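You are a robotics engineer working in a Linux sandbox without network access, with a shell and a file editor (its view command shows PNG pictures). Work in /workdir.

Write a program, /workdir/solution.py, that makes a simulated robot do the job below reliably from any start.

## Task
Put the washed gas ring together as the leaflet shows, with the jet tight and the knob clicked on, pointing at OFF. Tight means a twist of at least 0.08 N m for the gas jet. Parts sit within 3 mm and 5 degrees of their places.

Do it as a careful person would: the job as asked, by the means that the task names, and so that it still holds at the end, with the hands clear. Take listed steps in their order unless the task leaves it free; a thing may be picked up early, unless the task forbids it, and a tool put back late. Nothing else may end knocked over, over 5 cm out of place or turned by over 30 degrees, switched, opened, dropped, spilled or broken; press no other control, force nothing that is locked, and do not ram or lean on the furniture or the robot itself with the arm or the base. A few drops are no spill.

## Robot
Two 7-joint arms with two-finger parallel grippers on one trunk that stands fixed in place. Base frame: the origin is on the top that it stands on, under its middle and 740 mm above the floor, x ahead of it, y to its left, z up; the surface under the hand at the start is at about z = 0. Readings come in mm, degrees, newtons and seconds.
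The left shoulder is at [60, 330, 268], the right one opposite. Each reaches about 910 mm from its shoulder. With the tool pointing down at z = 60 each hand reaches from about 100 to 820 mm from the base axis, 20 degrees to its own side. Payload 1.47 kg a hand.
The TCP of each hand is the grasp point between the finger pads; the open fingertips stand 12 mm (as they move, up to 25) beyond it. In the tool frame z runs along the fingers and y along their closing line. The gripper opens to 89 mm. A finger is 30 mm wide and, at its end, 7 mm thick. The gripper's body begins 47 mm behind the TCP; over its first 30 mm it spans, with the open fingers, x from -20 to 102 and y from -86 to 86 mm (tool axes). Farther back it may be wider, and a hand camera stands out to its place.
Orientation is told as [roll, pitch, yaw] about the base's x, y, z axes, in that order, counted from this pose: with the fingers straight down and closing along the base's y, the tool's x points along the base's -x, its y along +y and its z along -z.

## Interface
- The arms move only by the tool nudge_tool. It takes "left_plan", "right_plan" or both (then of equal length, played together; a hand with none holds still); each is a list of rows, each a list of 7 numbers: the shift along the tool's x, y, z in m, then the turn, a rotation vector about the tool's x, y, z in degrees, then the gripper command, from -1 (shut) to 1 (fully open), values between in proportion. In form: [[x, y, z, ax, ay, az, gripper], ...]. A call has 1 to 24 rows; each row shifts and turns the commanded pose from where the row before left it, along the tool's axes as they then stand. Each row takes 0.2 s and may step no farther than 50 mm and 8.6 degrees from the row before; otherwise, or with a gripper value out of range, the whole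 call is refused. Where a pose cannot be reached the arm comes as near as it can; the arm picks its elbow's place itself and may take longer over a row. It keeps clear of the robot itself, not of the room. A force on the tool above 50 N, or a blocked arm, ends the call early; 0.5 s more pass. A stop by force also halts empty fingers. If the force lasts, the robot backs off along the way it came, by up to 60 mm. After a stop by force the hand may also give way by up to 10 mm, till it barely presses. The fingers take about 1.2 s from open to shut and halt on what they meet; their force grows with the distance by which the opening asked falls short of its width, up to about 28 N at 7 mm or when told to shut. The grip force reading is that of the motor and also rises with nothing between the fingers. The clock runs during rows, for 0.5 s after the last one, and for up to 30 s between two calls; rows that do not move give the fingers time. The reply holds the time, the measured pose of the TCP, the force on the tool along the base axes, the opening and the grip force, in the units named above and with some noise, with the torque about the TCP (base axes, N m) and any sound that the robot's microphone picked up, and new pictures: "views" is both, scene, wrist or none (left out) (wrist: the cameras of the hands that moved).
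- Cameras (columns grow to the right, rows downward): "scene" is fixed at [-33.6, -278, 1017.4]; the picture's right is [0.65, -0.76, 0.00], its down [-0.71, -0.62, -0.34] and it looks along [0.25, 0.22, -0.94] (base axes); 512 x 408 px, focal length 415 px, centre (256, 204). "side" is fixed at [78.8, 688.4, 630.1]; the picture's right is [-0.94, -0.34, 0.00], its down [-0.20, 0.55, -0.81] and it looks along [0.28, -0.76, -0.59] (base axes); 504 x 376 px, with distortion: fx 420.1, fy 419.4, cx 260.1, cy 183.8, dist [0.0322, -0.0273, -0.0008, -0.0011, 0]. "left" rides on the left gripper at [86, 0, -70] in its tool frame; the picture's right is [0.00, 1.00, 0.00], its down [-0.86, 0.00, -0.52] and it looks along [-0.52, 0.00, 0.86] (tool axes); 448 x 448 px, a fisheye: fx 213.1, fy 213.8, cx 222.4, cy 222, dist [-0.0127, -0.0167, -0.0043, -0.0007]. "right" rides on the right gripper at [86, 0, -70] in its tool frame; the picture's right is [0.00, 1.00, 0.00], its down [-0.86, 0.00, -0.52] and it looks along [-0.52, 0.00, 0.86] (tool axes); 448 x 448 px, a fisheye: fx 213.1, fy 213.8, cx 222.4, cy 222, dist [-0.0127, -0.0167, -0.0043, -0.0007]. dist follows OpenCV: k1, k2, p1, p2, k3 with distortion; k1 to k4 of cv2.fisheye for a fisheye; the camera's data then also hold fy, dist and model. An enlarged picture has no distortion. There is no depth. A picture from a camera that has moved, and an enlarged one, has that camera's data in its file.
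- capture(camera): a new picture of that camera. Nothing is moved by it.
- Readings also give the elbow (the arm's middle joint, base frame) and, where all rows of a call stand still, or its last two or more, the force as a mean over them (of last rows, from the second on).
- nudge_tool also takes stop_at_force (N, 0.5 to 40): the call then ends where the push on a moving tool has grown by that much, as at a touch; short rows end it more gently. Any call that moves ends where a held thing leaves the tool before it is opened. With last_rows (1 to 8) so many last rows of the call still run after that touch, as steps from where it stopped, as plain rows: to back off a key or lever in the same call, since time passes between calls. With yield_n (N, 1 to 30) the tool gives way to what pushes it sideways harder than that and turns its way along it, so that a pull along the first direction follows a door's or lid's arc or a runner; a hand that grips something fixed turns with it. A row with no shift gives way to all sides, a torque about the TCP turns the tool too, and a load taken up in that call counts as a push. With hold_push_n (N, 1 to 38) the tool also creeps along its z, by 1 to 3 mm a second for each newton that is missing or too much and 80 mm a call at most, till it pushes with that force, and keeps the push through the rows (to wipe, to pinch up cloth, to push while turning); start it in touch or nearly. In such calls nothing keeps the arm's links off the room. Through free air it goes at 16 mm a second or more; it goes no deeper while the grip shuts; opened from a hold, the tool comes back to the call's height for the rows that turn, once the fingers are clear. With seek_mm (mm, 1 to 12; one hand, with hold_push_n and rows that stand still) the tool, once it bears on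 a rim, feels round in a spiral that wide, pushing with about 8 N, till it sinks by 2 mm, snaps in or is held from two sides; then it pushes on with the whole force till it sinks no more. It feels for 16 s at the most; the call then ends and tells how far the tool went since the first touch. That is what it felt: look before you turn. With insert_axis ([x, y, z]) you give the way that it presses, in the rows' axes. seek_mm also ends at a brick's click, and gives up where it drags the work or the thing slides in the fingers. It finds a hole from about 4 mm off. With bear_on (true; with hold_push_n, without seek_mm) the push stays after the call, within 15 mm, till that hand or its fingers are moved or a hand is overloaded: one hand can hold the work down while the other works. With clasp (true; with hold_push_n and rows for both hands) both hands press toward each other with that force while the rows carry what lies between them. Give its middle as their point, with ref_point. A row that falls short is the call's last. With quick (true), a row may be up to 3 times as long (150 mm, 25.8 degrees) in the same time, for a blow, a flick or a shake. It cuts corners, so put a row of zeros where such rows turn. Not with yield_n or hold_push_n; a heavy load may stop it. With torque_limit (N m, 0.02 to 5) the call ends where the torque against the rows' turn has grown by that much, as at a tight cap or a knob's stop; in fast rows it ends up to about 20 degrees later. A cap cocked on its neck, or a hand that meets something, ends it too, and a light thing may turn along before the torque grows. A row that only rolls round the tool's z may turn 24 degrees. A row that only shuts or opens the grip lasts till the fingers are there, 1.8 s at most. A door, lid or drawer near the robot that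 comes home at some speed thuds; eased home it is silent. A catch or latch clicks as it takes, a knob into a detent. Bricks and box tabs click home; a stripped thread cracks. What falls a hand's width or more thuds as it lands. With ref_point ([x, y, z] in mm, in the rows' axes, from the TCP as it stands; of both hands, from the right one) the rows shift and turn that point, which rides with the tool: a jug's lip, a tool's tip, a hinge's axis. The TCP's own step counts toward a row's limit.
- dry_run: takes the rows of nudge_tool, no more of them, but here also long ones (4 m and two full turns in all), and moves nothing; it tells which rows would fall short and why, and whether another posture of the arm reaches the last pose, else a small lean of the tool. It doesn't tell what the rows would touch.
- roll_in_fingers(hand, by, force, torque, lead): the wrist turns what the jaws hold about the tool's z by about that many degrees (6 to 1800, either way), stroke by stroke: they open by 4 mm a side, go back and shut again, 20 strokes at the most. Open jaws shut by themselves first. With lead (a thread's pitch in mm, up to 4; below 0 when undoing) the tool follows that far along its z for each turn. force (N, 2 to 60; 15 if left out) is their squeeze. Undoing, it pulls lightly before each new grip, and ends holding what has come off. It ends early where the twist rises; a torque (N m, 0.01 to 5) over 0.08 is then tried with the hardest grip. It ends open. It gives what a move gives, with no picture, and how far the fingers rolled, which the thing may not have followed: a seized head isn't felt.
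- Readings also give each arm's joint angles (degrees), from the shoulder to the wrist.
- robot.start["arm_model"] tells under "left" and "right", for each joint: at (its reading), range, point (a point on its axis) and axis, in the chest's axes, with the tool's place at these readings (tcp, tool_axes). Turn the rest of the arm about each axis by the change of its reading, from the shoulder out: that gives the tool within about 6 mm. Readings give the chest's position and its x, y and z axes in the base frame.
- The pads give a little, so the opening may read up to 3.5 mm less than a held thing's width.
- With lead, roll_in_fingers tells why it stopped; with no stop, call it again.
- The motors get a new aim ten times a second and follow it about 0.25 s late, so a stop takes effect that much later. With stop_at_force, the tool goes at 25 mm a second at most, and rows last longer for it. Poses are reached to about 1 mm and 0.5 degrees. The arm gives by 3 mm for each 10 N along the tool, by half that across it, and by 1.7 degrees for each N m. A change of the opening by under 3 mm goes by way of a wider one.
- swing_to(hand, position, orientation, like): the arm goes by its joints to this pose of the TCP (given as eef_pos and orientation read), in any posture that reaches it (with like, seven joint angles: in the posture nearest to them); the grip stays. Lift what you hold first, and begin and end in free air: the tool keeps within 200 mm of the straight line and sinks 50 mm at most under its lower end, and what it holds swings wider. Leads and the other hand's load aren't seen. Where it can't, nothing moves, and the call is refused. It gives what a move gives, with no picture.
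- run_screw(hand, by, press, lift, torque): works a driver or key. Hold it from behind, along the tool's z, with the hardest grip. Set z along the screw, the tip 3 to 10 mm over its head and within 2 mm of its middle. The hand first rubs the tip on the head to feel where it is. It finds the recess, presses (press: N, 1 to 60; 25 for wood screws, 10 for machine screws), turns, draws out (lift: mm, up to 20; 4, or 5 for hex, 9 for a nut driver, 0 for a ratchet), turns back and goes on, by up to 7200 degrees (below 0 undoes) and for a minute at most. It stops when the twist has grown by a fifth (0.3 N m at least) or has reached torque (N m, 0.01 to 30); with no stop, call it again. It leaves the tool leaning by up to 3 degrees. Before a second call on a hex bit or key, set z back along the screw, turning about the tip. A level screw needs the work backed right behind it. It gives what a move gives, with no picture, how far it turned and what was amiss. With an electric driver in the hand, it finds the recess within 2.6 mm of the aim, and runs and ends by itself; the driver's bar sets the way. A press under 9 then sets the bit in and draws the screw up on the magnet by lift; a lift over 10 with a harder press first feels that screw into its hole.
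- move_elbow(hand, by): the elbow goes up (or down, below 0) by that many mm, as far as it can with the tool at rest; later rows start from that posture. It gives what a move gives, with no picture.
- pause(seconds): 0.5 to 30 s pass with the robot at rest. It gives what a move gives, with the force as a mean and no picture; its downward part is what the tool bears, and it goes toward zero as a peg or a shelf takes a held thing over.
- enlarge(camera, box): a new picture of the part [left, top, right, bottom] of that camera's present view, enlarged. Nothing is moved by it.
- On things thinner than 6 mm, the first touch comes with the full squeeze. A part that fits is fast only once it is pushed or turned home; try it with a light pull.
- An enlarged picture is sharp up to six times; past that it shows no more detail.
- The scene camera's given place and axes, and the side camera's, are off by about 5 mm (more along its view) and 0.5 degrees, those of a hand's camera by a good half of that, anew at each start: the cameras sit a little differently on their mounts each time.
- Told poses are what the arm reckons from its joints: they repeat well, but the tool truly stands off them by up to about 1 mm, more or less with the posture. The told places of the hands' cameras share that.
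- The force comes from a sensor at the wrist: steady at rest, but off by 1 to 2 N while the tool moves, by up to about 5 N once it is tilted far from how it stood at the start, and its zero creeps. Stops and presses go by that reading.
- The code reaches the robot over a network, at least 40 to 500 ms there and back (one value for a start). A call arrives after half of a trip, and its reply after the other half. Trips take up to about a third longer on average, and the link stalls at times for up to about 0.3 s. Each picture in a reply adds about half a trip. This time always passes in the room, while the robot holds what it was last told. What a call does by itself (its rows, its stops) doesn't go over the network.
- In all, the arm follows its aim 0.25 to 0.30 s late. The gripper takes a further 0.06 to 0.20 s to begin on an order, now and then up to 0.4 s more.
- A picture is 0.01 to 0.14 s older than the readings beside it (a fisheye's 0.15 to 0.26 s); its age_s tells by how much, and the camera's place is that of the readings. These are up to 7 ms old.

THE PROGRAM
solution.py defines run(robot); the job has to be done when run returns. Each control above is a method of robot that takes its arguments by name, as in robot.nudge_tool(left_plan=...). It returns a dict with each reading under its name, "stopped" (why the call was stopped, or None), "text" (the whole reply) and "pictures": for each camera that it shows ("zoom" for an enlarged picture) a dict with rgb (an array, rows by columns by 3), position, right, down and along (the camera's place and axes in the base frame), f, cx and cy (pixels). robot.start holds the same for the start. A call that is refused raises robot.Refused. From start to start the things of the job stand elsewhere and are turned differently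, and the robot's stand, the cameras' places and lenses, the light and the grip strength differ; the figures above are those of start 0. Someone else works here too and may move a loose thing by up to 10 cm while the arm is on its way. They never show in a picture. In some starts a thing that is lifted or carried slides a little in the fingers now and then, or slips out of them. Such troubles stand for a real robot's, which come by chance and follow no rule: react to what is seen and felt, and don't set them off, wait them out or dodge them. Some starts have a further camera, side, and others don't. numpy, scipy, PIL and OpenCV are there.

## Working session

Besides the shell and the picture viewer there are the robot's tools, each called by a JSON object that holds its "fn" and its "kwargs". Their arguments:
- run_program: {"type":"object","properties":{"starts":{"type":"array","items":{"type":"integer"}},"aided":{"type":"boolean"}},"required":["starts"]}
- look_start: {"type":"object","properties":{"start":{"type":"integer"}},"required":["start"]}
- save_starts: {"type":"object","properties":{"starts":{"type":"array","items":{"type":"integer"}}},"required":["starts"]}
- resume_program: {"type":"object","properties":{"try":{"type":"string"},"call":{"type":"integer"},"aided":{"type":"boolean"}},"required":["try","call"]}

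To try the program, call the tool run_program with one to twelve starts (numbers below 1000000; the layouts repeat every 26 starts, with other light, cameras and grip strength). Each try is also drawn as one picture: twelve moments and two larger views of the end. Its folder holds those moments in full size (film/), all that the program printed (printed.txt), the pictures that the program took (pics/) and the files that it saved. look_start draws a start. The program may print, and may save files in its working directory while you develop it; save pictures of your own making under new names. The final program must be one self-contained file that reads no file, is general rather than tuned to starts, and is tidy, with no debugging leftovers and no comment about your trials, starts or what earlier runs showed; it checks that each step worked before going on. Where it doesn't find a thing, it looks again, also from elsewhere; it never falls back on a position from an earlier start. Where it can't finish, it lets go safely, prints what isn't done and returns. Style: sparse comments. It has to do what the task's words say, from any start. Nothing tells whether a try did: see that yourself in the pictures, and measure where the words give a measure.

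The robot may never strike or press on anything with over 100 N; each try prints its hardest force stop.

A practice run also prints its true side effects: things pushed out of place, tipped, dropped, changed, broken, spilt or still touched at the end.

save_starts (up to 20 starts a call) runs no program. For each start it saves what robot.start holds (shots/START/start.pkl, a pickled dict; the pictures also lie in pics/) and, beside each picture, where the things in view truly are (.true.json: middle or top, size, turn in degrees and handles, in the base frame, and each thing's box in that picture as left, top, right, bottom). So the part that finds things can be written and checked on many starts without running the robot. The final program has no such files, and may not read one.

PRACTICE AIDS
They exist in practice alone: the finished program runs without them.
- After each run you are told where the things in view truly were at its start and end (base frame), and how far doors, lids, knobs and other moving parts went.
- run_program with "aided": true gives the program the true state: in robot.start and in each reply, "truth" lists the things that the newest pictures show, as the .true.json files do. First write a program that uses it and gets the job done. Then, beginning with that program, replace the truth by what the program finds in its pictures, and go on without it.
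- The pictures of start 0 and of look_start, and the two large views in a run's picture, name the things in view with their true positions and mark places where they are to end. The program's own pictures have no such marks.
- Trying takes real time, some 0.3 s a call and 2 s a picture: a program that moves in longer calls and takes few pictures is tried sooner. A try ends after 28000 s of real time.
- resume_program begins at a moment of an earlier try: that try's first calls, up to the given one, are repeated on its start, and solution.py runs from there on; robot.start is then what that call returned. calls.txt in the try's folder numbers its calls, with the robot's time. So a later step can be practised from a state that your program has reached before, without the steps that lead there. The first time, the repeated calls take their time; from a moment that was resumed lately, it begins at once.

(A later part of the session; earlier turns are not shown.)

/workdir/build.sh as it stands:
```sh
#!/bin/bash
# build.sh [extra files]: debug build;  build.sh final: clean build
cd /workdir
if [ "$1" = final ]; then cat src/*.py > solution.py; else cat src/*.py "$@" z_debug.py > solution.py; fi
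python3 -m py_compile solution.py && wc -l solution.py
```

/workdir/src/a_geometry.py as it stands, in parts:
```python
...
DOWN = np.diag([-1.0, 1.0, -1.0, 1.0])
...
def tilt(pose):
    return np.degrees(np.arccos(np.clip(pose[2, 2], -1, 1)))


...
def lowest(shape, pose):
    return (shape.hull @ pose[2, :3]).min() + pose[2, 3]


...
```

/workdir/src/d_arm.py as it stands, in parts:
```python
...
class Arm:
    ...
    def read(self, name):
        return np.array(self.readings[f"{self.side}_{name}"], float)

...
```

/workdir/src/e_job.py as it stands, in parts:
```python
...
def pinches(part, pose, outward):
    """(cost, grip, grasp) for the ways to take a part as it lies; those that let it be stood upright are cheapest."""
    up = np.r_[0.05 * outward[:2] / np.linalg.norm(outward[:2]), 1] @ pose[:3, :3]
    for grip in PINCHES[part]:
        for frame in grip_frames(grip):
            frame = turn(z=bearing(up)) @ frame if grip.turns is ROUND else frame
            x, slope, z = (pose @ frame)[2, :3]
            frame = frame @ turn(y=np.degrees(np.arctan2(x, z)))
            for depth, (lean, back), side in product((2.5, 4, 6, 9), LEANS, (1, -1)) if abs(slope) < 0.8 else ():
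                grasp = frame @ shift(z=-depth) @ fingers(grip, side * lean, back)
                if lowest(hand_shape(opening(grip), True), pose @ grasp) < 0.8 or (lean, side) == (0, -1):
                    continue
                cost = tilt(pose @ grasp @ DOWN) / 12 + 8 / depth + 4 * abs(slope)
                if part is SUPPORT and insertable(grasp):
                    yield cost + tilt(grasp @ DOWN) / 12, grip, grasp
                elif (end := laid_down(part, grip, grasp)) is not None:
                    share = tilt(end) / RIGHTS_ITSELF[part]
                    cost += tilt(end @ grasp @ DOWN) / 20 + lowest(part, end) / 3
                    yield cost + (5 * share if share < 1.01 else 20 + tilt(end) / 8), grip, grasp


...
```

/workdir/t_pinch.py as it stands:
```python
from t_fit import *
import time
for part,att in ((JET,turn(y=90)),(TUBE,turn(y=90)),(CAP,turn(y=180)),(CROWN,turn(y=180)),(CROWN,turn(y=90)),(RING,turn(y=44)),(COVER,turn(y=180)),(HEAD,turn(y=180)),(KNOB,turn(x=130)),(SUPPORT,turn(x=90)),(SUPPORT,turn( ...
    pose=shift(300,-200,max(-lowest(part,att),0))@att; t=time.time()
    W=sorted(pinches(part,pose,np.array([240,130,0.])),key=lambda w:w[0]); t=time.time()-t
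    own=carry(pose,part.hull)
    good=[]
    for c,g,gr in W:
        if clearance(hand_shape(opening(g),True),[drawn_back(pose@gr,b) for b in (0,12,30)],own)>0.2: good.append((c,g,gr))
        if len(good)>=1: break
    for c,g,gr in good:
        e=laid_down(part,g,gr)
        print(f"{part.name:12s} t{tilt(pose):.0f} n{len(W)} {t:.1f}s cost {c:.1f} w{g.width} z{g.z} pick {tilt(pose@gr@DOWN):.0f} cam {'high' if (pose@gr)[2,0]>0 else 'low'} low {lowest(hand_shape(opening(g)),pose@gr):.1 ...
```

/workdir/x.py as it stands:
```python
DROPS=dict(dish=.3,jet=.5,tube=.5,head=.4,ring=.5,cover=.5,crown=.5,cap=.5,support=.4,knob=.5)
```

```bash
cd /workdir && python3 - <<'E'
import re
p='src/e_job.py'; s=open(p).read()
s=s.replace("cost = tilt(pose @ grasp @ DOWN) / 12 + 8 / depth + 4 * abs(slope)","cost = (tilt(pose @ grasp @ DOWN) / 26) ** 2 + 8 / depth + 4 * abs(slope)")
s=s.replace("yield cost + tilt(grasp @ DOWN) / 12, grip, grasp","yield cost + (tilt(grasp @ DOWN) / 26) ** 2, grip, grasp")
s=s.replace("cost += tilt(end @ grasp @ DOWN) / 20 + lowest(part, end) / 3","cost += (tilt(end @ grasp @ DOWN) / 30) ** 2 + lowest(part, end) / 3")
open(p,'w').write(s)
E
./build.sh x.py; python3 t_pinch.py 2>&1 | cut -c1-200 | head -50
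```

```text
1744 solution.py
gas jet      t90 n196 0.1s cost 9.1 w17.6 z11 pick 15 cam low low 2.6 end tilt 5 lean 70 gap 2.8
mixing tube  t90 n504 0.2s cost 6.5 w28 z22 pick 35 cam low low 5.1 end tilt 0 lean 55 gap 1.1
flame cap    t180 n576 0.6s cost 15.1 w54 z10.4 pick 35 cam low low 2.0 end tilt 75 lean 70 gap 2.4
inner crown  t180 n864 0.8s cost 37.8 w50 z8 pick 35 cam low low 3.5 end tilt 90 lean 55 gap 0.0
inner crown  t90 n486 0.6s cost 6.0 w50 z8 pick 25 cam high low 16.8 end tilt 25 lean 40 gap 0.0
flame ring   t44 n2160 1.3s cost 2.3 w15 z6 pick 15 cam high low 32.1 end tilt 5 lean 24 gap 0.0
ring cover   t180 n1104 1.2s cost 14.3 w21.5 z8.5 pick 35 cam low low 0.9 end tilt 75 lean 70 gap 0.0
burner head  t180 n1824 1.8s cost 13.6 w40 z3 pick 35 cam low low 15.7 end tilt 75 lean 70 gap 0.0
gas knob     t130 n446 0.3s cost 11.9 w36 z5.3 pick 15 cam low low 7.8 end tilt 45 lean 70 gap 0.0
pot support  t90 n232 0.0s cost 8.0 w62 z66 pick 45 cam high low 2.8 insert 45
pot support  t180 n4 0.1s cost 43.6 w62 z66 pick 58 cam high low 1.3 end tilt 90 lean 32 gap 12.7
gas jet      t0 n2112 0.6s cost 0.9 w17.6 z11 pick 0 cam low low 2.3 end tilt 0 lean 0 gap 0.0
pot support  t0 n388 0.1s cost 0.9 w62 z66 pick 0 cam low low 71.5 insert 0
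```

{"fn": "run_program", "kwargs": {"starts": [1040,1042,1044,1045,1047,1054], "aided": true}}

```text
start 1040: the program ran to its end; ended at 2235 s after 927 calls; force stops 0; side effects: none; picture: runs/027_start1040/film.png
truly, at the start (base frame, mm): spill dish middle [453.0, 150.0, 10.0], turned -88.0 degrees; mixing tube middle [257.0, 91.0, 15.0], turned -151.0 degrees; burner head middle [466.0, -260.0, 12.0], turned -86.0 degrees; flame ring middle [268.0, 232.0, 6.0], turned -88.0 degrees; ring cover middle [316.0, -265.0, 7.0], turned -90.0 degrees; inner crown middle [229.0, -367.0, 8.0], turned 0.0 degrees; flame cap middle [123.0, -212.0, 8.0], turned 114.0 degrees; pot support middle [296.0, -390.0, 47.0], turned -85.0 degrees; pot support middle [341.0, -385.0, 47.0], turned -85.0 degrees; pot support middle [387.0, -381.0, 47.0], turned -85.0 degrees; pot support middle [433.0, -377.0, 47.0], turned -85.0 degrees; gas jet middle [215.0, 7.0, 10.0], turned -77.0 degrees; gas knob middle [103.0, 8.0, 13.0], turned 134.0 degrees; leaflet middle [640.0, -92.0, 133.0], turned -90.0 degrees; gas ring body middle [402.0, -75.0, 38.0], turned -90.0 degrees; blue draining holder middle [365.0, -387.0, 16.0], turned -85.0 degrees
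truly, at the end (base frame, mm): spill dish middle [412.0, -75.0, 68.0], turned -104.0 degrees; mixing tube middle [412.0, -75.0, 79.0], turned 163.0 degrees; burner head middle [497.0, 83.0, 12.0], turned -133.0 degrees; flame ring middle [268.0, 232.0, 6.0], turned -88.0 degrees; ring cover middle [316.0, -265.0, 7.0], turned -90.0 degrees; inner crown middle [229.0, -367.0, 8.0], turned 0.0 degrees; flame cap middle [123.0, -212.0, 8.0], turned 114.0 degrees; pot support middle [296.0, -390.0, 47.0], turned -85.0 degrees; pot support middle [341.0, -385.0, 47.0], turned -85.0 degrees; pot support middle [387.0, -381.0, 47.0], turned -85.0 degrees; pot support middle [433.0, -377.0, 47.0], turned -85.0 degrees; gas knob middle [103.0, 8.0, 13.0], turned 134.0 degrees; gas ring body middle [402.0, -75.0, 38.0], turned -90.0 degrees; blue roasting pan middle [380.0, 665.0, 26.0], turned -90.0 degrees; foil-wrapped potato middle [343.0, 440.0, 24.0], turned 6.0 degrees; foil-wrapped potato middle [343.0, 354.0, 24.0], turned 12.0 degrees
Stopped: the right arm did not arrive (out of reach). Not fitted: burner head, flame ring, ring cover, inner crown, flame cap, pot support, pot support, pot support, pot support, gas knob

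start 1042: the program ran to its end; ended at 646 s after 330 calls; force stops 0; side effects: none; picture: runs/027_start1042/film.png
truly, at the start (base frame, mm): spill dish middle [445.0, 131.0, 10.0], turned -85.0 degrees; mixing tube middle [213.0, -132.0, 15.0], turned -84.0 degrees; burner head middle [451.0, -268.0, 12.0], turned -70.0 degrees; flame ring middle [283.0, 155.0, 6.0], turned -91.0 degrees; ring cover middle [254.0, -276.0, 7.0], turned -103.0 degrees; inner crown middle [175.0, 144.0, 8.0], turned 38.0 degrees; flame cap middle [83.0, -66.0, 8.0], turned 99.0 degrees; pot support middle [292.0, -394.0, 47.0], turned -88.0 degrees; pot support middle [338.0, -393.0, 47.0], turned -88.0 degrees; pot support middle [384.0, -392.0, 47.0], turned -88.0 degrees; pot support middle [430.0, -390.0, 47.0], turned -88.0 degrees; gas jet middle [157.0, 7.0, 10.0], turned -40.0 degrees; gas knob middle [191.0, 67.0, 13.0], turned -97.0 degrees; gas ring body middle [402.0, -75.0, 38.0], turned -90.0 degrees; blue draining holder middle [361.0, -396.0, 16.0], turned -88.0 degrees; leaflet middle [634.0, -75.0, 133.0], turned -90.0 degrees
truly, at the end (base frame, mm): spill dish middle [412.0, -74.0, 68.0], turned -128.0 degrees; mixing tube middle [213.0, -132.0, 15.0], turned -84.0 degrees; burner head middle [451.0, -268.0, 12.0], turned -70.0 degrees; flame ring middle [283.0, 155.0, 6.0], turned -91.0 degrees; ring cover middle [254.0, -276.0, 7.0], turned -103.0 degrees; inner crown middle [175.0, 144.0, 8.0], turned 38.0 degrees; flame cap middle [83.0, -66.0, 8.0], turned 99.0 degrees; pot support middle [292.0, -394.0, 47.0], turned -88.0 degrees; pot support middle [338.0, -393.0, 47.0], turned -88.0 degrees; pot support middle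 [384.0, -392.0, 47.0], turned -88.0 degrees; pot support middle [430.0, -390.0, 47.0], turned -88.0 degrees; gas jet middle [329.0, 45.0, 9.0], turned -45.0 degrees; gas knob middle [191.0, 67.0, 13.0], turned -97.0 degrees; clear mill barrel middle [328.0, -603.0, 35.0], turned -90.0 degrees; leaflet middle [537.0, -765.0, 133.0], turned -90.0 degrees; mill collar middle [313.0, -517.0, 10.0], turned -90.0 degrees
Stopped: no room to put the gas jet down. Not fitted: gas jet, mixing tube, burner head, flame ring, ring cover, inner crown, flame cap, pot support, pot support, pot support, pot support, gas knob

start 1044: the program ran to its end; ended at 2826 s after 1634 calls; force stops 0; side effects: none; picture: runs/027_start1044/film.png
truly, at the start (base frame, mm): spill dish middle [440.0, 153.0, 10.0], turned -98.0 degrees; mixing tube middle [94.0, -231.0, 15.0], turned -29.0 degrees; burner head middle [457.0, -255.0, 12.0], turned -82.0 degrees; flame ring middle [264.0, 213.0, 6.0], turned 160.0 degrees; ring cover middle [316.0, -265.0, 7.0], turned -90.0 degrees; inner crown middle [140.0, -146.0, 8.0], turned -24.0 degrees; flame cap middle [193.0, -36.0, 8.0], turned 158.0 degrees; pot support middle [246.0, -377.0, 47.0], turned -87.0 degrees; pot support middle [292.0, -374.0, 47.0], turned -87.0 degrees; pot support middle [338.0, -372.0, 47.0], turned -87.0 degrees; pot support middle [384.0, -369.0, 47.0], turned -87.0 degrees; gas jet middle [172.0, 50.0, 10.0], turned -151.0 degrees; gas knob middle [103.0, 82.0, 13.0], turned 40.0 degrees; foil-wrapped potato middle [343.0, 354.0, 24.0], turned 12.0 degrees; gas ring body middle [402.0, -75.0, 38.0], turned -90.0 degrees; potato rack middle [508.0, 397.0, 28.0], turned -90.0 degrees
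truly, at the end (base frame, mm): spill dish middle [411.0, -76.0, 68.0], turned -133.0 degrees; mixing tube middle [412.0, -76.0, 79.0], turned -134.0 degrees; burner head middle [411.0, -75.0, 86.0], turned -18.0 degrees; flame ring middle [412.0, -75.0, 93.0], turned 123.0 degrees; ring cover middle [412.0, -75.0, 101.0], turned -75.0 degrees; inner crown middle [412.0, -75.0, 100.0], turned -55.0 degrees; flame cap middle [412.0, -75.0, 110.0], turned 127.0 degrees; pot support middle [364.0, -123.0, 92.0], turned -135.0 degrees; pot support middle [364.0, -27.0, 92.0], turned 135.0 degrees; pot support middle [460.0, -123.0, 92.0], turned -45.0 degrees; pot support middle [460.0, -27.0, 92.0], turned 45.0 degrees; gas jet middle [412.0, -75.0, 74.0], turned 164.0 degrees; gas knob middle [260.0, 189.0, 13.0], turned 77.0 degrees; gas ring body middle [402.0, -75.0, 38.0], turned -90.0 degrees; blue roasting pan middle [380.0, 665.0, 26.0], turned -90.0 degrees; foil-wrapped potato middle [343.0, 440.0, 24.0], turned 6.0 degrees
Stopped: the right arm did not arrive (out of reach). Not fitted: gas knob

start 1045: the program ran to its end; ended at 1983 s after 828 calls; force stops 0; side effects: none; picture: runs/027_start1045/film.png
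truly, at the start (base frame, mm): spill dish middle [435.0, 213.0, 10.0], turned 87.0 degrees; mixing tube middle [244.0, -225.0, 15.0], turned -145.0 degrees; burner head middle [577.0, -330.0, 12.0], turned 76.0 degrees; flame ring middle [266.0, 229.0, 6.0], turned -155.0 degrees; ring cover middle [343.0, -206.0, 7.0], turned -84.0 degrees; inner crown middle [125.0, -134.0, 8.0], turned 59.0 degrees; flame cap middle [205.0, 85.0, 8.0], turned -28.0 degrees; pot support middle [180.0, -338.0, 47.0], turned -91.0 degrees; pot support middle [226.0, -339.0, 47.0], turned -91.0 degrees; pot support middle [272.0, -340.0, 47.0], turned -91.0 degrees; pot support middle [318.0, -340.0, 47.0], turned -91.0 degrees; gas jet middle [182.0, 21.0, 10.0], turned 65.0 degrees; gas knob middle [117.0, 145.0, 13.0], turned -19.0 degrees; gas ring body middle [402.0, -25.0, 38.0], turned -90.0 degrees; leaflet middle [634.0, -25.0, 133.0], turned -90.0 degrees; foil-wrapped potato middle [343.0, 404.0, 24.0], turned 12.0 degrees
truly, at the end (base frame, mm): spill dish middle [412.0, -24.0, 68.0], turned 59.0 degrees; mixing tube middle [244.0, -225.0, 15.0], turned -145.0 degrees; burner head middle [577.0, -330.0, 12.0], turned 76.0 degrees; flame ring middle [266.0, 229.0, 6.0], turned -155.0 degrees; ring cover middle [343.0, -206.0, 7.0], turned -84.0 degrees; inner crown middle [125.0, -134.0, 8.0], turned 59.0 degrees; flame cap middle [205.0, 85.0, 8.0], turned -28.0 degrees; pot support middle [180.0, -338.0, 47.0], turned -91.0 degrees; pot support middle [226.0, -339.0, 47.0], turned -91.0 degrees; pot support middle [272.0, -340.0, 47.0], turned -91.0 degrees; pot support middle [318.0, -340.0, 47.0], turned -91.0 degrees; gas jet middle [412.0, -25.0, 74.0],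 turned 52.0 degrees; gas knob middle [117.0, 145.0, 13.0], turned -19.0 degrees; foil-wrapped potato middle [343.0, 490.0, 24.0], turned 6.0 degrees; mill spindle middle [188.0, -647.0, 88.0], turned -90.0 degrees; blue roasting pan middle [380.0, 715.0, 26.0], turned -90.0 degrees
Stopped: cannot find the gas jet. Not fitted: gas jet, mixing tube, burner head, flame ring, ring cover, inner crown, flame cap, pot support, pot support, pot support, pot support, gas knob

start 1047: the program ran to its end; ended at 4077 s after 1162 calls; force stops 0; side effects: none; picture: runs/027_start1047/film.png
truly, at the start (base frame, mm): spill dish middle [434.0, 184.0, 10.0], turned 75.0 degrees; mixing tube middle [222.0, -35.0, 15.0], turned 65.0 degrees; burner head middle [458.0, -261.0, 12.0], turned -100.0 degrees; flame ring middle [276.0, 196.0, 6.0], turned 89.0 degrees; ring cover middle [317.0, -266.0, 7.0], turned -93.0 degrees; inner crown middle [169.0, -351.0, 8.0], turned 146.0 degrees; flame cap middle [105.0, -129.0, 8.0], turned -102.0 degrees; pot support middle [306.0, -382.0, 47.0], turned -86.0 degrees; pot support middle [352.0, -378.0, 47.0], turned -86.0 degrees; pot support middle [398.0, -375.0, 47.0], turned -86.0 degrees; pot support middle [444.0, -372.0, 47.0], turned -86.0 degrees; gas jet middle [263.0, 87.0, 10.0], turned 148.0 degrees; gas knob middle [178.0, 128.0, 13.0], turned -134.0 degrees; gas ring body middle [402.0, -75.0, 38.0], turned -90.0 degrees; leaflet middle [634.0, -75.0, 133.0], turned -90.0 degrees; blue draining holder middle [375.0, -380.0, 16.0], turned -86.0 degrees
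truly, at the end (base frame, mm): spill dish middle [412.0, -75.0, 68.0], turned 60.0 degrees; mixing tube middle [412.0, -75.0, 79.0], turned 35.0 degrees; burner head middle [412.0, -75.0, 86.0], turned -69.0 degrees; flame ring middle [412.0, -75.0, 93.0], turned 34.0 degrees; ring cover middle [412.0, -75.0, 101.0], turned -79.0 degrees; inner crown middle [412.0, -75.0, 100.0], turned 146.0 degrees; flame cap middle [412.0, -75.0, 110.0], turned -27.0 degrees; pot support middle [367.0, -259.0, 8.0], turned -104.0 degrees; pot support middle [364.0, -27.0, 92.0], turned 135.0 degrees; pot support middle [461.0, -123.0, 93.0], turned -45.0 degrees; pot support middle [460.0, -27.0, 92.0], turned 45.0 degrees; gas jet middle [412.0, -75.0, 74.0], turned 133.0 degrees; gas knob middle [178.0, 128.0, 13.0], turned -134.0 degrees; blue roasting pan middle [380.0, 665.0, 26.0], turned -90.0 degrees; mill spindle middle [188.0, -697.0, 88.0], turned -90.0 degrees; foil-wrapped potato middle [343.0, 440.0, 24.0], turned 6.0 degrees
Stopped: cannot find the pot support. Not fitted: pot support, gas knob

start 1054: the program ran to its end; ended at 1628 s after 1034 calls; force stops 0; side effects: none; picture: runs/027_start1054/film.png
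truly, at the start (base frame, mm): spill dish middle [391.0, 232.0, 10.0], turned -94.0 degrees; mixing tube middle [160.0, -68.0, 15.0], turned -53.0 degrees; burner head middle [381.0, -208.0, 12.0], turned -85.0 degrees; flame ring middle [215.0, 163.0, 6.0], turned 156.0 degrees; ring cover middle [227.0, -209.0, 7.0], turned -101.0 degrees; inner crown middle [97.0, -22.0, 8.0], turned 98.0 degrees; flame cap middle [47.0, -226.0, 8.0], turned 120.0 degrees; pot support middle [201.0, -337.0, 47.0], turned -87.0 degrees; pot support middle [247.0, -335.0, 47.0], turned -87.0 degrees; pot support middle [293.0, -332.0, 47.0], turned -87.0 degrees; pot support middle [339.0, -330.0, 47.0], turned -87.0 degrees; gas jet middle [53.0, 93.0, 10.0], turned -125.0 degrees; gas knob middle [133.0, 46.0, 13.0], turned 68.0 degrees; leaflet middle [584.0, -25.0, 133.0], turned -90.0 degrees; gas ring body middle [352.0, -25.0, 38.0], turned -90.0 degrees; blue draining holder middle [270.0, -337.0, 16.0], turned -87.0 degrees
truly, at the end (base frame, mm): spill dish middle [362.0, -24.0, 68.0], turned -154.0 degrees; mixing tube middle [362.0, -25.0, 79.0], turned -78.0 degrees; burner head middle [362.0, -25.0, 86.0], turned -55.0 degrees; flame ring middle [362.0, -25.0, 93.0], turned -147.0 degrees; ring cover middle [362.0, -25.0, 101.0], turned -100.0 degrees; inner crown middle [362.0, -25.0, 100.0], turned -17.0 degrees; flame cap middle [47.0, -226.0, 8.0], turned 120.0 degrees; pot support middle [201.0, -337.0, 47.0], turned -87.0 degrees; pot support middle [247.0, -335.0, 47.0], turned -87.0 degrees; pot support middle [293.0, -332.0, 47.0], turned -87.0 degrees; pot support middle [339.0, -330.0, 47.0], turned -87.0 degrees; gas jet middle [362.0, -25.0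, 74.0], turned 163.0 degrees; gas knob middle [133.0, 46.0, 13.0], turned 68.0 degrees; mill spindle middle [138.0, -647.0, 88.0], turned -90.0 degrees; mill spring middle [138.0, -694.0, 19.0], turned -90.0 degrees; foil-wrapped potato middle [293.0, 490.0, 24.0], turned 6.0 degrees
Stopped: the left arm did not arrive (out of reach). Not fitted: flame cap, pot support, pot support, pot support, pot support, gas knob
```

```bash
cd /workdir && for s in 1040 1042 1044 1045 1047 1054; do echo "== $s"; grep -E "TROUBLE in|SURVEY|TOOK|> fit_part|> trace|< make_out|> set_down|> bring_out" runs/027_start$s/log.txt | grep -v "TROUBLE in \(insert\|seat\)" | cut -c1-170 | head -60 | tail -n +1 > /tmp/o_$s.txt; wc -l /tmp/o_$s.txt; done; cat /tmp/o_1040.txt
```

```text
== 1040
60 /tmp/o_1040.txt
== 1042
57 /tmp/o_1042.txt
== 1044
60 /tmp/o_1044.txt
== 1045
60 /tmp/o_1045.txt
== 1047
60 /tmp/o_1047.txt
== 1054
60 /tmp/o_1054.txt
[ 29   63.4] > fit_part spill dish
[ 42  109.0]    TOOK spill dish w 6 z 7 tool tilt 16 part tilt 1
[ 53  124.1] > fit_part gas jet
[ 65  139.2]    TOOK gas jet w 17.6 z 3 tool tilt 0 part tilt 1
[ 78  259.8] > fit_part mixing tube
[ 90  274.4]    TOOK mixing tube w 28 z 8 tool tilt 0 part tilt 0
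[102  292.2] > fit_part burner head
[114  306.6]    TOOK burner head w 40 z 14.5 tool tilt 0 part tilt 0
[121  317.2] > trace burner head[ 425.12 -100.32  131.59    0.04    0.05   25.53]
[130  328.6] SURVEY burner head [ 425.14 -100.32] 200 3 12s best [[467.0, -269.0, 29.0], [456.0, -267.0, 29.0]] truth [([460.0, -283.0, 12.0], 180)]
[140  347.7] SURVEY burner head [ 466.71 -269.21   29.36] 30 3 26s best [[459.0, -282.0, 12.0], [459.0, -282.0, 12.0]] truth [([460.0, -283.0, 12.0], 180)]
[140  347.7] < make_out burner head[ 425.12 -100.32  131.59    0.04    0.05   25.53] = False
[150  393.9] SURVEY burner head [ 425.14 -100.32  143.59] 30 3 39s best [[443.0, -108.0, 47.0], [441.0, -103.0, 39.0]] truth [([460.0, -283.0, 12.0], 180)]
[150  393.9] < make_out burner head[ 425.12 -100.32  131.59    0.04    0.05   25.53] = False
[160  439.9] SURVEY burner head [ 453.72 -227.63   72.  ] 30 3 42s best [[467.0, -254.0, 72.0], [462.0, -256.0, 39.0]] truth [([460.0, -283.0, 12.0], 180)]
[160  439.9] < make_out burner head[ 425.12 -100.32  131.59    0.04    0.05   25.53] = False
[170  485.5] SURVEY burner head [ 471.85 -185.21] 200 3 29s best [[459.0, -284.0, 12.0], [459.0, -284.0, 12.0]] truth [([460.0, -283.0, 12.0], 180)]
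[179  502.0] SURVEY burner head [ 479.65 -229.38  106.85] 30 3 28s best [[474.0, -255.0, 72.0], [477.0, -258.0, 77.0]] truth [([460.0, -283.0, 12.0], 180)]
[179  502.0] < make_out burner head[ 425.12 -100.32  131.59    0.04    0.05   25.53] = False
[189  547.6] SURVEY burner head [ 495.24 -281.35  106.85] 30 3 47s best [[467.0, -281.0, 17.0], [467.0, -284.0, 17.0]] truth [([460.0, -283.0, 12.0], 180)]
[189  547.6] < make_out burner head[ 425.12 -100.32  131.59    0.04    0.05   25.53] = False
[198  590.6] SURVEY burner head [ 451.07 -291.74   89.36] 30 3 47s best [[459.0, -284.0, 12.0], [459.0, -284.0, 12.0]] truth [([460.0, -283.0, 12.0], 180)]
[198  590.6] < make_out burner head[ 425.12 -100.32  131.59    0.04    0.05   25.53] = False
[207  634.4] SURVEY burner head [471.85  34.79] 200 3 39s best [[576.0, 66.0, 29.0], [610.0, 74.0, 100.0]] truth [([460.0, -283.0, 12.0], 180)]
[217  655.2] SURVEY burner head [575.79  65.97  29.36] 30 3 34s best [[563.0, 66.0, 47.0], [560.0, 71.0, 47.0]] truth [([460.0, -283.0, 12.0], 180)]
[217  655.2] < make_out burner head[ 425.12 -100.32  131.59    0.04    0.05   25.53] = False
[224  698.4] SURVEY burner head [609.56  73.76 100.  ] 30 2 44s best [[610.0, 63.0, 105.0], [612.0, 74.0, 89.0]] truth [([460.0, -283.0, 12.0], 180)]
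[224  698.4] < make_out burner head[ 425.12 -100.32  131.59    0.04    0.05   25.53] = False
[233  734.9] SURVEY burner head [479.65  -9.38  29.36] 30 3 50s best [[493.0, -12.0, 39.0], [487.0, -9.0, 29.0]] truth [([460.0, -283.0, 12.0], 180)]
[233  734.9] < make_out burner head[ 425.12 -100.32  131.59    0.04    0.05   25.53] = False
[242  778.2] SURVEY burner head [ 291.85 -185.21] 200 3 45s best [[461.0, -284.0, 12.0], [461.0, -284.0, 12.0]] truth [([460.0, -283.0, 12.0], 180)]
[251  795.3] SURVEY burner head [ 424.37 -252.77   72.  ] 30 3 37s best [[448.0, -271.0, 29.0], [445.0, -274.0, 29.0]] truth [([460.0, -283.0, 12.0], 180)]
[251  795.3] < make_out burner head[ 425.12 -100.32  131.59    0.04    0.05   25.53] = False
[260  837.6] SURVEY burner head [ 390.59 -244.97  106.85] 30 3 48s best [[419.0, -240.0, 107.0], [411.0, -229.0, 127.0]] truth [([460.0, -283.0, 12.0], 180)]
[260  837.6] < make_out burner head[ 425.12 -100.32  131.59    0.04    0.05   25.53] = False
[269  879.2] SURVEY burner head [ 161.94 -237.18  134.85] 30 3 48s best [[165.0, -261.0, 140.0], [139.0, -222.0, 29.0]] truth [([460.0, -283.0, 12.0], 180)]
[269  879.2] < make_out burner head[ 425.12 -100.32  131.59    0.04    0.05   25.53] = False
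[279  923.0] SURVEY burner head [291.85  34.79] 200 3 41s best [[263.0, 217.0, 12.0], [263.0, 222.0, 29.0]] truth [([460.0, -283.0, 12.0], 180)]
[293  941.5] SURVEY burner head [263.27 216.67  12.  ] 30 3 35s best [[258.0, 224.0, 12.0], [258.0, 224.0, 17.0]] truth [([460.0, -283.0, 12.0], 180)]
[293  941.5] < make_out burner head[ 425.12 -100.32  131.59    0.04    0.05   25.53] = False
[302  984.3] SURVEY burner head [273.66  19.2  134.85] 30 3 47s best [[266.0, 17.0, 135.0], [266.0, 24.0, 139.0]] truth [([460.0, -283.0, 12.0], 180)]
[302  984.3] < make_out burner head[ 425.12 -100.32  131.59    0.04    0.05   25.53] = False
[311 1026.5] SURVEY burner head [281.46 -14.58  29.36] 30 3 41s best [[268.0, 9.0, 135.0], [289.0, -12.0, 29.0]] truth [([460.0, -283.0, 12.0], 180)]
[311 1026.5] < make_out burner head[ 425.12 -100.32  131.59    0.04    0.05   25.53] = False
[320 1070.9] SURVEY burner head [ 471.85 -405.21] 200 3 42s best [[459.0, -283.0, 12.0], [459.0, -283.0, 12.0]] truth [([460.0, -283.0, 12.0], 180)]
[330 1091.0] SURVEY burner head [ 474.45 -301.28   72.  ] 30 3 45s best [[459.0, -283.0, 12.0], [459.0, -283.0, 12.0]] truth [([460.0, -283.0, 12.0], 180)]
[330 1091.0] < make_out burner head[ 425.12 -100.32  131.59    0.04    0.05   25.53] = False
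[339 1133.7] SURVEY burner head [ 516.02 -335.06  134.85] 30 3 47s best [[493.0, -327.0, 107.0], [490.0, -327.0, 99.0]] truth [([460.0, -283.0, 12.0], 180)]
[339 1133.7] < make_out burner head[ 425.12 -100.32  131.59    0.04    0.05   25.53] = False
[348 1176.1] SURVEY burner head [ 453.66 -335.06   89.36] 30 3 53s best [[461.0, -306.0, 39.0], [461.0, -306.0, 39.0]] truth [([460.0, -283.0, 12.0], 180)]
[348 1176.1] < make_out burner head[ 425.12 -100.32  131.59    0.04    0.05   25.53] = False
[354 1214.5] SURVEY burner head [ 111.85 -185.21] 200 2 34s best [[94.0, -307.0, 47.0], [75.0, -323.0, 12.0]] truth [([460.0, -283.0, 12.0], 180)]
[360 1225.1] SURVEY burner head [  93.66 -307.33   46.85] 30 2 21s best [[75.0, -331.0, 12.0], [81.0, -313.0, 17.0]] truth [([460.0, -283.0, 12.0], 180)]
[360 1225.1] < make_out burner head[ 425.12 -100.32  131.59    0.04    0.05   25.53] = False
[396 1299.4] SURVEY burner head [  88.47 -273.56   72.  ] 30 2 104s best [[83.0, -302.0, 29.0], [112.0, -292.0, 72.0]] truth [([460.0, -283.0, 12.0], 180)]
[396 1299.4] < make_out burner head[ 425.12 -100.32  131.59    0.04    0.05   25.53] = False
[409 1349.5] SURVEY burner head [ 156.02 -286.55  117.36] 30 3 58s best [[161.0, -279.0, 112.0], [153.0, -271.0, 112.0]] truth [([460.0, -283.0, 12.0], 180)]
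[409 1349.5] < make_out burner head[ 425.12 -100.32  131.59    0.04    0.05   25.53] = False
[419 1396.5] SURVEY burner head [ 291.85 -405.21] 200 3 42s best [[448.0, -283.0, 12.0], [450.0, -293.0, 29.0]] truth [([460.0, -283.0, 12.0], 180)]
[428 1414.3] SURVEY burner head [ 208.71 -522.14   29.36] 30 3 27s best [[219.0, -514.0, 29.0], [217.0, -514.0, 29.0]] truth [([460.0, -283.0, 12.0], 180)]
```

```bash
cd /workdir; awk '/^\[140 /' runs/027_start1040/log.txt | grep -E "guess" | head -8 | cut -c1-150; for s in 1040 1042 1044 1045 1047 1054; do echo "== $s"; grep -E "TROUBLE in|TOOK|> fit_part|> trace|< make_out.*True|> set_down|> bring_out|< trace" runs/027_start$s/log.txt | cut -c1-130 | awk '{k=$0; sub(/^\[[^]]*\]/,"",k); if (k!=p) print; p=k}' > /tmp/o_$s.txt; wc -l /tmp/o_$s.txt; done; tail -n +8 /tmp/o_1040.txt | head -30; echo; head -50 /tmp/o_1042.txt
```

```text
[140  347.7]       guess score 0.54 ev 27.7 n 848 tilt 178 [ 459.77 -284.26   21.     -0.47 -179.95   -2.74]
[140  347.7]       guess score 0.26 ev 26.3 n 1891 tilt 1 [ 459.61 -283.53    0.      0.59   -0.4     0.14]
[140  347.7]       guess score 0.41 ev 26.9 n 862 tilt 172 [ 458.75 -284.44   25.73  -86.28  150.15    5.3 ]
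[140  347.7]       guess score 0.42 ev 25.8 n 821 tilt 169 [ 459.94 -281.59   25.73  147.64   85.98   -8.63]
[140  347.7]       guess score 0.53 ev 27.5 n 848 tilt 178 [ 459.11 -283.95   21.1     0.5   178.85    1.99]
[140  347.7]       guess score 0.22 ev 18.6 n 1910 tilt 15 [ 461.58 -279.11    1.7    15.42   10.54 -118.8 ]
[140  347.7]       guess score 0.13 ev 7.9 n 1897 tilt 2 [ 467.66 -262.54   65.66    1.93   -0.27   -0.19]
[140  347.7]       guess score 0.14 ev 9.0 n 1860 tilt 15 [ 460.9  -262.13   66.69    8.35   13.49  -59.85]
== 1040
57 /tmp/o_1040.txt
== 1042
56 /tmp/o_1042.txt
== 1044
182 /tmp/o_1044.txt
== 1045
27 /tmp/o_1045.txt
== 1047
59 /tmp/o_1047.txt
== 1054
93 /tmp/o_1054.txt
[114  306.6]    TOOK burner head w 40 z 14.5 tool tilt 0 part tilt 0
[119  314.0] ! TROUBLE in insert DROPPED ON PURPOSE
[119  314.0] ! TROUBLE in seat DROPPED ON PURPOSE
[121  317.2] > trace burner head[ 425.12 -100.32  131.59    0.04    0.05   25.53]
[529 1821.5] ! TROUBLE in hand_views the right arm did not arrive (out of reach)
[529 1821.5] ! TROUBLE in make_out the right arm did not arrive (out of reach)
[529 1821.5] ! TROUBLE in trace the right arm did not arrive (out of reach)
[530 1822.9] > trace burner head[ 425.12 -100.32  131.59    0.04    0.05   25.53]
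[549 1856.4] < make_out burner head[ 459.84 -282.46   25.51   -0.2   176.87    1.49] = True
[549 1856.4] < trace burner head[ 459.84 -282.46   25.51   -0.2   176.87    1.49] = None
[550 1887.8] > bring_out burner head[ 459.84 -282.46   25.51   -0.2   176.87    1.49]
[562 1909.5]    TOOK burner head w 40 z 3 tool tilt 51 part tilt 180
[562 1909.5] > set_down burner head[ 460.59 -283.62   30.15    0.29 -179.92    0.44]
[565 1920.5] ! TROUBLE in set_down the right arm did not arrive (stopped in row 7 (right hand): the held thing left the tool; the 
[565 1920.5] ! TROUBLE in bring_out the right arm did not arrive (stopped in row 7 (right hand): the held thing left the tool; the
[567 1923.7] > trace burner head[ 467.33 -242.72  103.97   33.39 -168.05   -8.56]
[585 1954.1] < make_out burner head[ 460.56 -283.12   21.67   -1.48  177.29    2.04] = True
[585 1954.1] < trace burner head[ 460.56 -283.12   21.67   -1.48  177.29    2.04] = None
[586 1985.6] > bring_out burner head[ 460.56 -283.12   21.67   -1.48  177.29    2.04]
[594 2004.6] ! TROUBLE in take the burner head is not where it was
[594 2004.6] ! TROUBLE in bring_out the burner head is not where it was
[595 2006.7] > trace burner head[ 461.18 -283.22   21.8    -1.5   179.38    0.35]
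[615 2043.8] < make_out burner head[ 475.72 -255.49   22.11  176.79    1.05   -9.62] = True
[615 2043.8] < trace burner head[ 475.72 -255.49   22.11  176.79    1.05   -9.62] = None
[616 2071.2] > bring_out burner head[ 475.72 -255.49   22.11  176.79    1.05   -9.62]
[629 2095.3]    TOOK burner head w 40 z 3 tool tilt 46 part tilt 176
[629 2095.3] > set_down burner head[ 477.45 -255.02   29.88  178.77    1.09   -6.76]
[633 2104.2] ! TROUBLE in set_down the right arm did not arrive (out of reach)
[633 2104.2] ! TROUBLE in bring_out the right arm did not arrive (out of reach)
[634 2105.6] > set_down burner head[407.53 124.26 184.52  21.07  76.18  13.35]

[ 39  106.8] > fit_part spill dish
[ 43  117.4] ! TROUBLE in take the spill dish is not where it was
[ 59  139.3]    TOOK spill dish w 6 z 7 tool tilt 16 part tilt 1
[ 64  145.9] ! TROUBLE in insert DROPPED ON PURPOSE
[ 64  145.9] ! TROUBLE in seat DROPPED ON PURPOSE
[ 66  148.4] > trace spill dish[428.43 -12.56 114.07   0.19   0.05 -33.83]
[ 85  178.8] < make_out spill dish[421.57 100.95  -0.73   0.76   0.63   1.62] = True
[ 85  178.8] < trace spill dish[421.57 100.95  -0.73   0.76   0.63   1.62] = None
[ 97  212.0]    TOOK spill dish w 6 z 7 tool tilt 16 part tilt 0
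[108  225.8] > fit_part gas jet
[120  239.8]    TOOK gas jet w 17.6 z 3 tool tilt 0 part tilt 1
[125  246.6] ! TROUBLE in insert DROPPED ON PURPOSE
[125  246.6] ! TROUBLE in seat DROPPED ON PURPOSE
[127  249.2] > trace gas jet[285.57  -7.92 113.83   0.37  -0.04 -22.39]
[146  283.1] < make_out gas jet[210.55 -55.35   8.01 -63.91  72.55  63.88] = True
[146  283.1] < trace gas jet[210.55 -55.35   8.01 -63.91  72.55  63.88] = None
[147  295.0] > bring_out gas jet[210.55 -55.35   8.01 -63.91  72.55  63.88]
[173  353.5] ! TROUBLE in take the left arm did not arrive (stopped in row 2 (left hand): the held thing left the tool; the comman
[173  353.5] ! TROUBLE in bring_out the left arm did not arrive (stopped in row 2 (left hand): the held thing left the tool; the c
[175  356.1] > trace gas jet[209.47 -55.53  17.27 -64.16  71.95  64.56]
[199  407.3] < make_out gas jet[214.1  -65.73   6.78 -72.25  62.62  76.32] = True
[199  407.3] < trace gas jet[214.1  -65.73   6.78 -72.25  62.62  76.32] = None
[200  422.5] > bring_out gas jet[214.1  -65.73   6.78 -72.25  62.62  76.32]
[205  433.9] ! TROUBLE in bring_out cannot reach the gas jet
[206  435.6] > trace gas jet[214.1  -65.73   6.78 -72.25  62.62  76.32]
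[226  474.9] < make_out gas jet[214.87 -65.16   7.3  -72.76  62.57  77.65] = True
[226  474.9] < trace gas jet[214.87 -65.16   7.3  -72.76  62.57  77.65] = None
[227  489.5] > bring_out gas jet[214.87 -65.16   7.3  -72.76  62.57  77.65]
[239  505.8]    TOOK gas jet w 17.6 z 11 tool tilt 28 part tilt 87
[239  505.8] > set_down gas jet[215.32 -65.08  17.03 -71.45  64.02  76.01]
[242  508.8] ! TROUBLE in set_down the right arm did not arrive (stopped in row 5 (right hand): the held thing left the tool; the 
[242  508.8] ! TROUBLE in bring_out the right arm did not arrive (stopped in row 5 (right hand): the held thing left the tool; the
[244  511.8] > trace gas jet[228.6  -45.62  58.09 -78.6   52.63  90.72]
[262  544.5] < make_out gas jet[ 258.88  -59.38    7.54 -123.19    5.05  126.57] = True
[262  544.5] < trace gas jet[ 258.88  -59.38    7.54 -123.19    5.05  126.57] = None
[263  560.3] > bring_out gas jet[ 258.88  -59.38    7.54 -123.19    5.05  126.57]
[276  581.1]    TOOK gas jet w 17.6 z 11 tool tilt 13 part tilt 87
[276  581.1] > set_down gas jet[ 258.55  -59.24   17.69 -121.05    4.94  128.41]
[280  590.2] ! TROUBLE in set_down the right arm did not arrive (out of reach)
[280  590.2] ! TROUBLE in bring_out the right arm did not arrive (out of reach)
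[281  591.3] > set_down gas jet[367.73  81.39  83.16  -5.14  22.16  21.64]
[285  591.3] ! TROUBLE in set_down no room to put the gas jet down
[286  594.0] > set_down gas jet[368.54  81.08 113.26  -5.23  22.14  21.74]
[290  594.0] ! TROUBLE in set_down no room to put the gas jet down
[291  596.6] > set_down gas jet[368.67  81.32 143.48  -5.14  22.06  21.74]
[295  596.6] ! TROUBLE in set_down no room to put the gas jet down
[296  599.1] > set_down gas jet[368.68  80.7  173.38  -5.2   22.04  21.75]
[300  599.1] ! TROUBLE in set_down no room to put the gas jet down
[301  601.8] > set_down gas jet[368.79  80.08 203.78  -5.18  22.04  21.65]
[305  601.8] ! TROUBLE in set_down no room to put the gas jet down
```

```bash
cd /workdir && f() { grep -vE "TROUBLE in (seat|bring_out|make_out|trace)|< trace|> bring_out" /tmp/o_$1.txt | cut -c1-125; }; f 1044 | grep -v "> fit_part" | head -120
```

```text
[ 42   98.2]    TOOK spill dish w 6 z 7 tool tilt 16 part tilt 1
[ 72  144.6] ! TROUBLE in insert the spill dish does not go into its place
[ 73  145.6] > set_down spill dish[400.11 -72.55 107.77   0.51  -2.68 -13.6 ]
[ 78  150.8] ! TROUBLE in set_down DROPPED ON PURPOSE
[ 80  153.4] > trace spill dish[419.39  87.28 112.81   0.22  -0.79  -3.71]
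[ 99  180.9] < make_out spill dish[420.78  76.3   29.82 -23.7   24.08  89.33] = True
[111  213.8]    TOOK spill dish w 6 z 7 tool tilt 14 part tilt 30
[134  238.0]    TOOK gas jet w 17.6 z 3 tool tilt 0 part tilt 0
[160  365.4]    TOOK mixing tube w 28 z 22 tool tilt 15 part tilt 0
[160  365.4] > set_down mixing tube[  94.45 -232.      9.3    -0.02   -0.08    0.03]
[169  373.6] ! TROUBLE in set_down DROPPED ON PURPOSE
[171  376.0] > trace mixing tube[219.25  85.59  40.64   0.     0.24 -79.72]
[189  406.4] < make_out mixing tube[185.1   39.68  -0.63  -0.09  -0.19  -0.53] = True
[201  436.5]    TOOK mixing tube w 28 z 8 tool tilt 0 part tilt 0
[225  465.2]    TOOK burner head w 40 z 14.5 tool tilt 0 part tilt 0
[230  471.5] ! TROUBLE in insert DROPPED ON PURPOSE
[232  474.1] > trace burner head[411.22 -74.52 136.85   0.04  -0.17  29.93]
[250  498.5] < make_out burner head[ 443.68 -156.34   64.95   21.34    9.36  -60.28] = True
[262  541.9]    TOOK burner head w 40 z 14.5 tool tilt 22 part tilt 22
[286  570.6]    TOOK flame ring w 16 z 7 tool tilt 0 part tilt 0
[291  577.1] ! TROUBLE in insert DROPPED ON PURPOSE
[293  579.7] > trace flame ring[398.01  -6.52 135.77  -0.02   0.02 -23.28]
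[311  604.5] < make_out flame ring[ 377.49  101.62   -1.      0.46    0.   -118.9 ] = True
[323  634.3]    TOOK flame ring w 16 z 7 tool tilt 0 part tilt 0
[346  658.3]    TOOK ring cover w 22.6 z 4.5 tool tilt 0 part tilt 0
[369  683.5]    TOOK inner crown w 50 z 10.5 tool tilt 0 part tilt 0
[374  689.9] ! TROUBLE in insert DROPPED ON PURPOSE
[376  693.0] > trace inner crown[324.84 -71.02 145.37   0.28  -0.06 -32.56]
[395  728.1] < make_out inner crown[241.37 -82.66  -0.37   0.08  -0.04   0.16] = True
[407  761.1]    TOOK inner crown w 50 z 10.5 tool tilt 0 part tilt 0
[430  783.0]    TOOK flame cap w 54 z 6.5 tool tilt 0 part tilt 0
[456  816.5]    TOOK pot support w 10 z 50 tool tilt 1 part tilt 1
[461  824.1] ! TROUBLE in insert DROPPED ON PURPOSE
[463  826.7] > trace pot support[ 484.9  -203.77  105.26   -1.13    0.19  167.67]
[482  880.4] < make_out pot support[ 459.66 -260.07    4.87   11.94 -121.72 -121.84] = True
[495  923.8]    TOOK pot support w 62 z 66 tool tilt 15 part tilt 91
[495  923.8] > set_down pot support[ 459.05 -259.03   13.91   12.12 -122.62 -120.95]
[502  935.9] > trace pot support[283.81 251.24   3.87  81.02 -46.94 -46.81]
[521  992.5] < make_out pot support[261.19 167.51   4.32 -87.91 -23.42  23.35] = True
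[532 1037.7] ! TROUBLE in take the fingers missed the pot support
[534 1040.5] > trace pot support[262.22 167.39   4.38 -88.06 -23.97  21.68]
[564 1143.5] < make_out pot support[285.66 250.31   4.58  81.46 -46.94 -47.57] = True
[577 1187.2]    TOOK pot support w 62 z 66 tool tilt 43 part tilt 87
[577 1187.2] > set_down pot support[285.6  249.52  12.19  78.45 -45.73 -47.84]
[601 1220.4]    TOOK pot support w 10 z 50 tool tilt 1 part tilt 1
[626 1266.9]    TOOK pot support w 10 z 50 tool tilt 1 part tilt 2
[631 1273.5] ! TROUBLE in insert DROPPED ON PURPOSE
[633 1276.1] > trace pot support[ 476.82 -139.08  118.64   -1.48    0.34  135.27]
[672 1421.0] < make_out pot support[ 440.36 -181.18    6.05   93.53  -47.67   96.54] = True
[685 1467.4]    TOOK pot support w 10 z 60 tool tilt 46 part tilt 88
[685 1467.4] > set_down pot support[ 440.92 -183.04   18.79   93.35  -47.04   95.7 ]
[711 1510.3]    TOOK pot support w 10 z 50 tool tilt 2 part tilt 1
[735 1539.5]    TOOK pot support w 10 z 50 tool tilt 1 part tilt 1
[740 1546.9] ! TROUBLE in insert DROPPED ON PURPOSE
[742 1549.5] > trace pot support[ 391.87 -217.16   96.45    1.84   -0.05 -149.  ]
[761 1603.1] < make_out pot support[ 300.78 -271.06    4.23  -84.13   37.75  -38.05] = True
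[773 1650.6] ! TROUBLE in take the fingers missed the pot support
[775 1653.6] > trace pot support[ 301.57 -270.96    4.4   -85.07   37.7   -39.11]
[793 1705.1] < make_out pot support[ 389.03 -275.88   10.36   40.71 -107.87  -97.92] = True
[806 1749.7]    TOOK pot support w 16 z 14 tool tilt 13 part tilt 93
[806 1749.7] > set_down pot support[ 389.   -276.38   18.05   39.63 -106.1  -100.46]
[814 1762.9] > trace pot support[283.38 250.77   7.63  81.24 -47.77 -46.6 ]
[832 1809.2] < make_out pot support[259.2  166.18   3.99 -86.89 -24.37  22.38] = True
[843 1852.5] ! TROUBLE in take the fingers missed the pot support
[845 1856.0] > trace pot support[259.65 166.4    4.21 -87.51 -23.86  23.29]
[887 2013.1] < make_out pot support[313.46 272.68   4.76  80.76 -47.13 -48.74] = True
[900 2057.1]    TOOK pot support w 62 z 66 tool tilt 43 part tilt 87
[900 2057.1] > set_down pot support[313.3  272.18  12.53  78.29 -46.29 -48.53]
[924 2091.6]    TOOK pot support w 10 z 50 tool tilt 1 part tilt 1
[948 2122.6]    TOOK pot support w 10 z 50 tool tilt 1 part tilt 2
[953 2128.1] ! TROUBLE in insert DROPPED ON PURPOSE
[955 2130.5] > trace pot support[ 345.62 -239.9    44.33   -0.8     0.9    59.49]
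[975 2187.8] < make_out pot support[ 320.42 -320.58    3.9   -87.69  -21.88   23.6 ] = True
[988 2232.5]    TOOK pot support w 62 z 66 tool tilt 1 part tilt 90
[988 2232.5] > set_down pot support[ 321.11 -320.91   14.89  -87.67  -22.43   23.38]
[995 2245.0] > trace pot support[301.8  196.9    3.12 -64.44 -76.49  76.66]
[1014 2300.9] < make_out pot support[229.88 247.16   4.1   89.5    7.95   7.56] = True
[1025 2345.5] ! TROUBLE in take the fingers missed the pot support
[1027 2348.3] > trace pot support[230.25 247.28   3.91  89.34   7.87   7.54]
[1047 2407.1] < make_out pot support[229.57 252.85   4.4   89.84   7.67   7.65] = True
[1058 2451.9] ! TROUBLE in take the fingers missed the pot support
[1060 2455.3] > trace pot support[229.46 252.67   4.65  89.17   7.86   7.67]
[1081 2520.9] < make_out pot support[342.84 230.33   4.62 -58.79 -84.09  83.69] = True
[1094 2564.8]    TOOK pot support w 62 z 66 tool tilt 43 part tilt 88
[1094 2564.8] > set_down pot support[342.73 230.95  12.99 -57.35 -81.6   84.79]
[1118 2597.8]    TOOK pot support w 10 z 50 tool tilt 1 part tilt 1
[1142 2626.1]    TOOK gas knob w 11.6 z 13.5 tool tilt 0 part tilt 1
[1148 2636.7] ! TROUBLE in insert DROPPED ON PURPOSE
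[1150 2639.3] > trace gas knob[279.85 -46.47 109.71  -0.06  -0.21 -33.99]
[1168 2690.8] < make_out gas knob[ 145.91  -90.     20.2    18.45 -155.53  -72.48] = True
[1182 2740.4]    TOOK gas knob w 36 z 5.3 tool tilt 14 part tilt 129
[1182 2740.4] > set_down gas knob[ 146.47  -92.04   29.32   20.07 -155.25  -73.6 ]
[1190 2755.3] > trace gas knob[262.48 204.48  10.31   9.7   61.71 149.75]
[1233 2764.1] ! TROUBLE in hand_views the right arm did not arrive (out of reach)
[1235 2766.4] > trace gas knob[262.48 204.48  10.31   9.7   61.71 149.75]
[1278 2771.8] ! TROUBLE in hand_views the right arm did not arrive (out of reach)
[1279 2772.6] > trace gas knob[262.48 204.48  10.31   9.7   61.71 149.75]
[1322 2778.3] ! TROUBLE in hand_views the right arm did not arrive (out of reach)
[1323 2779.1] > trace gas knob[262.48 204.48  10.31   9.7   61.71 149.75]
[1366 2784.7] ! TROUBLE in hand_views the right arm did not arrive (out of reach)
[1367 2785.4] > trace gas knob[262.48 204.48  10.31   9.7   61.71 149.75]
[1410 2790.9] ! TROUBLE in hand_views the right arm did not arrive (out of reach)
[1411 2791.7] > trace gas knob[262.48 204.48  10.31   9.7   61.71 149.75]
[1454 2797.3] ! TROUBLE in hand_views the right arm did not arrive (out of reach)
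[1455 2798.1] > trace gas knob[262.48 204.48  10.31   9.7   61.71 149.75]
[1498 2803.6] ! TROUBLE in hand_views the right arm did not arrive (out of reach)
[1499 2804.4] > trace gas knob[262.48 204.48  10.31   9.7   61.71 149.75]
[1542 2810.0] ! TROUBLE in hand_views the right arm did not arrive (out of reach)
[1543 2810.8] > trace gas knob[262.48 204.48  10.31   9.7   61.71 149.75]
[1586 2816.3] ! TROUBLE in hand_views the right arm did not arrive (out of reach)
[1587 2817.1] > trace gas knob[262.48 204.48  10.31   9.7   61.71 149.75]
[1630 2822.6] ! TROUBLE in hand_views the right arm did not arrive (out of reach)
```

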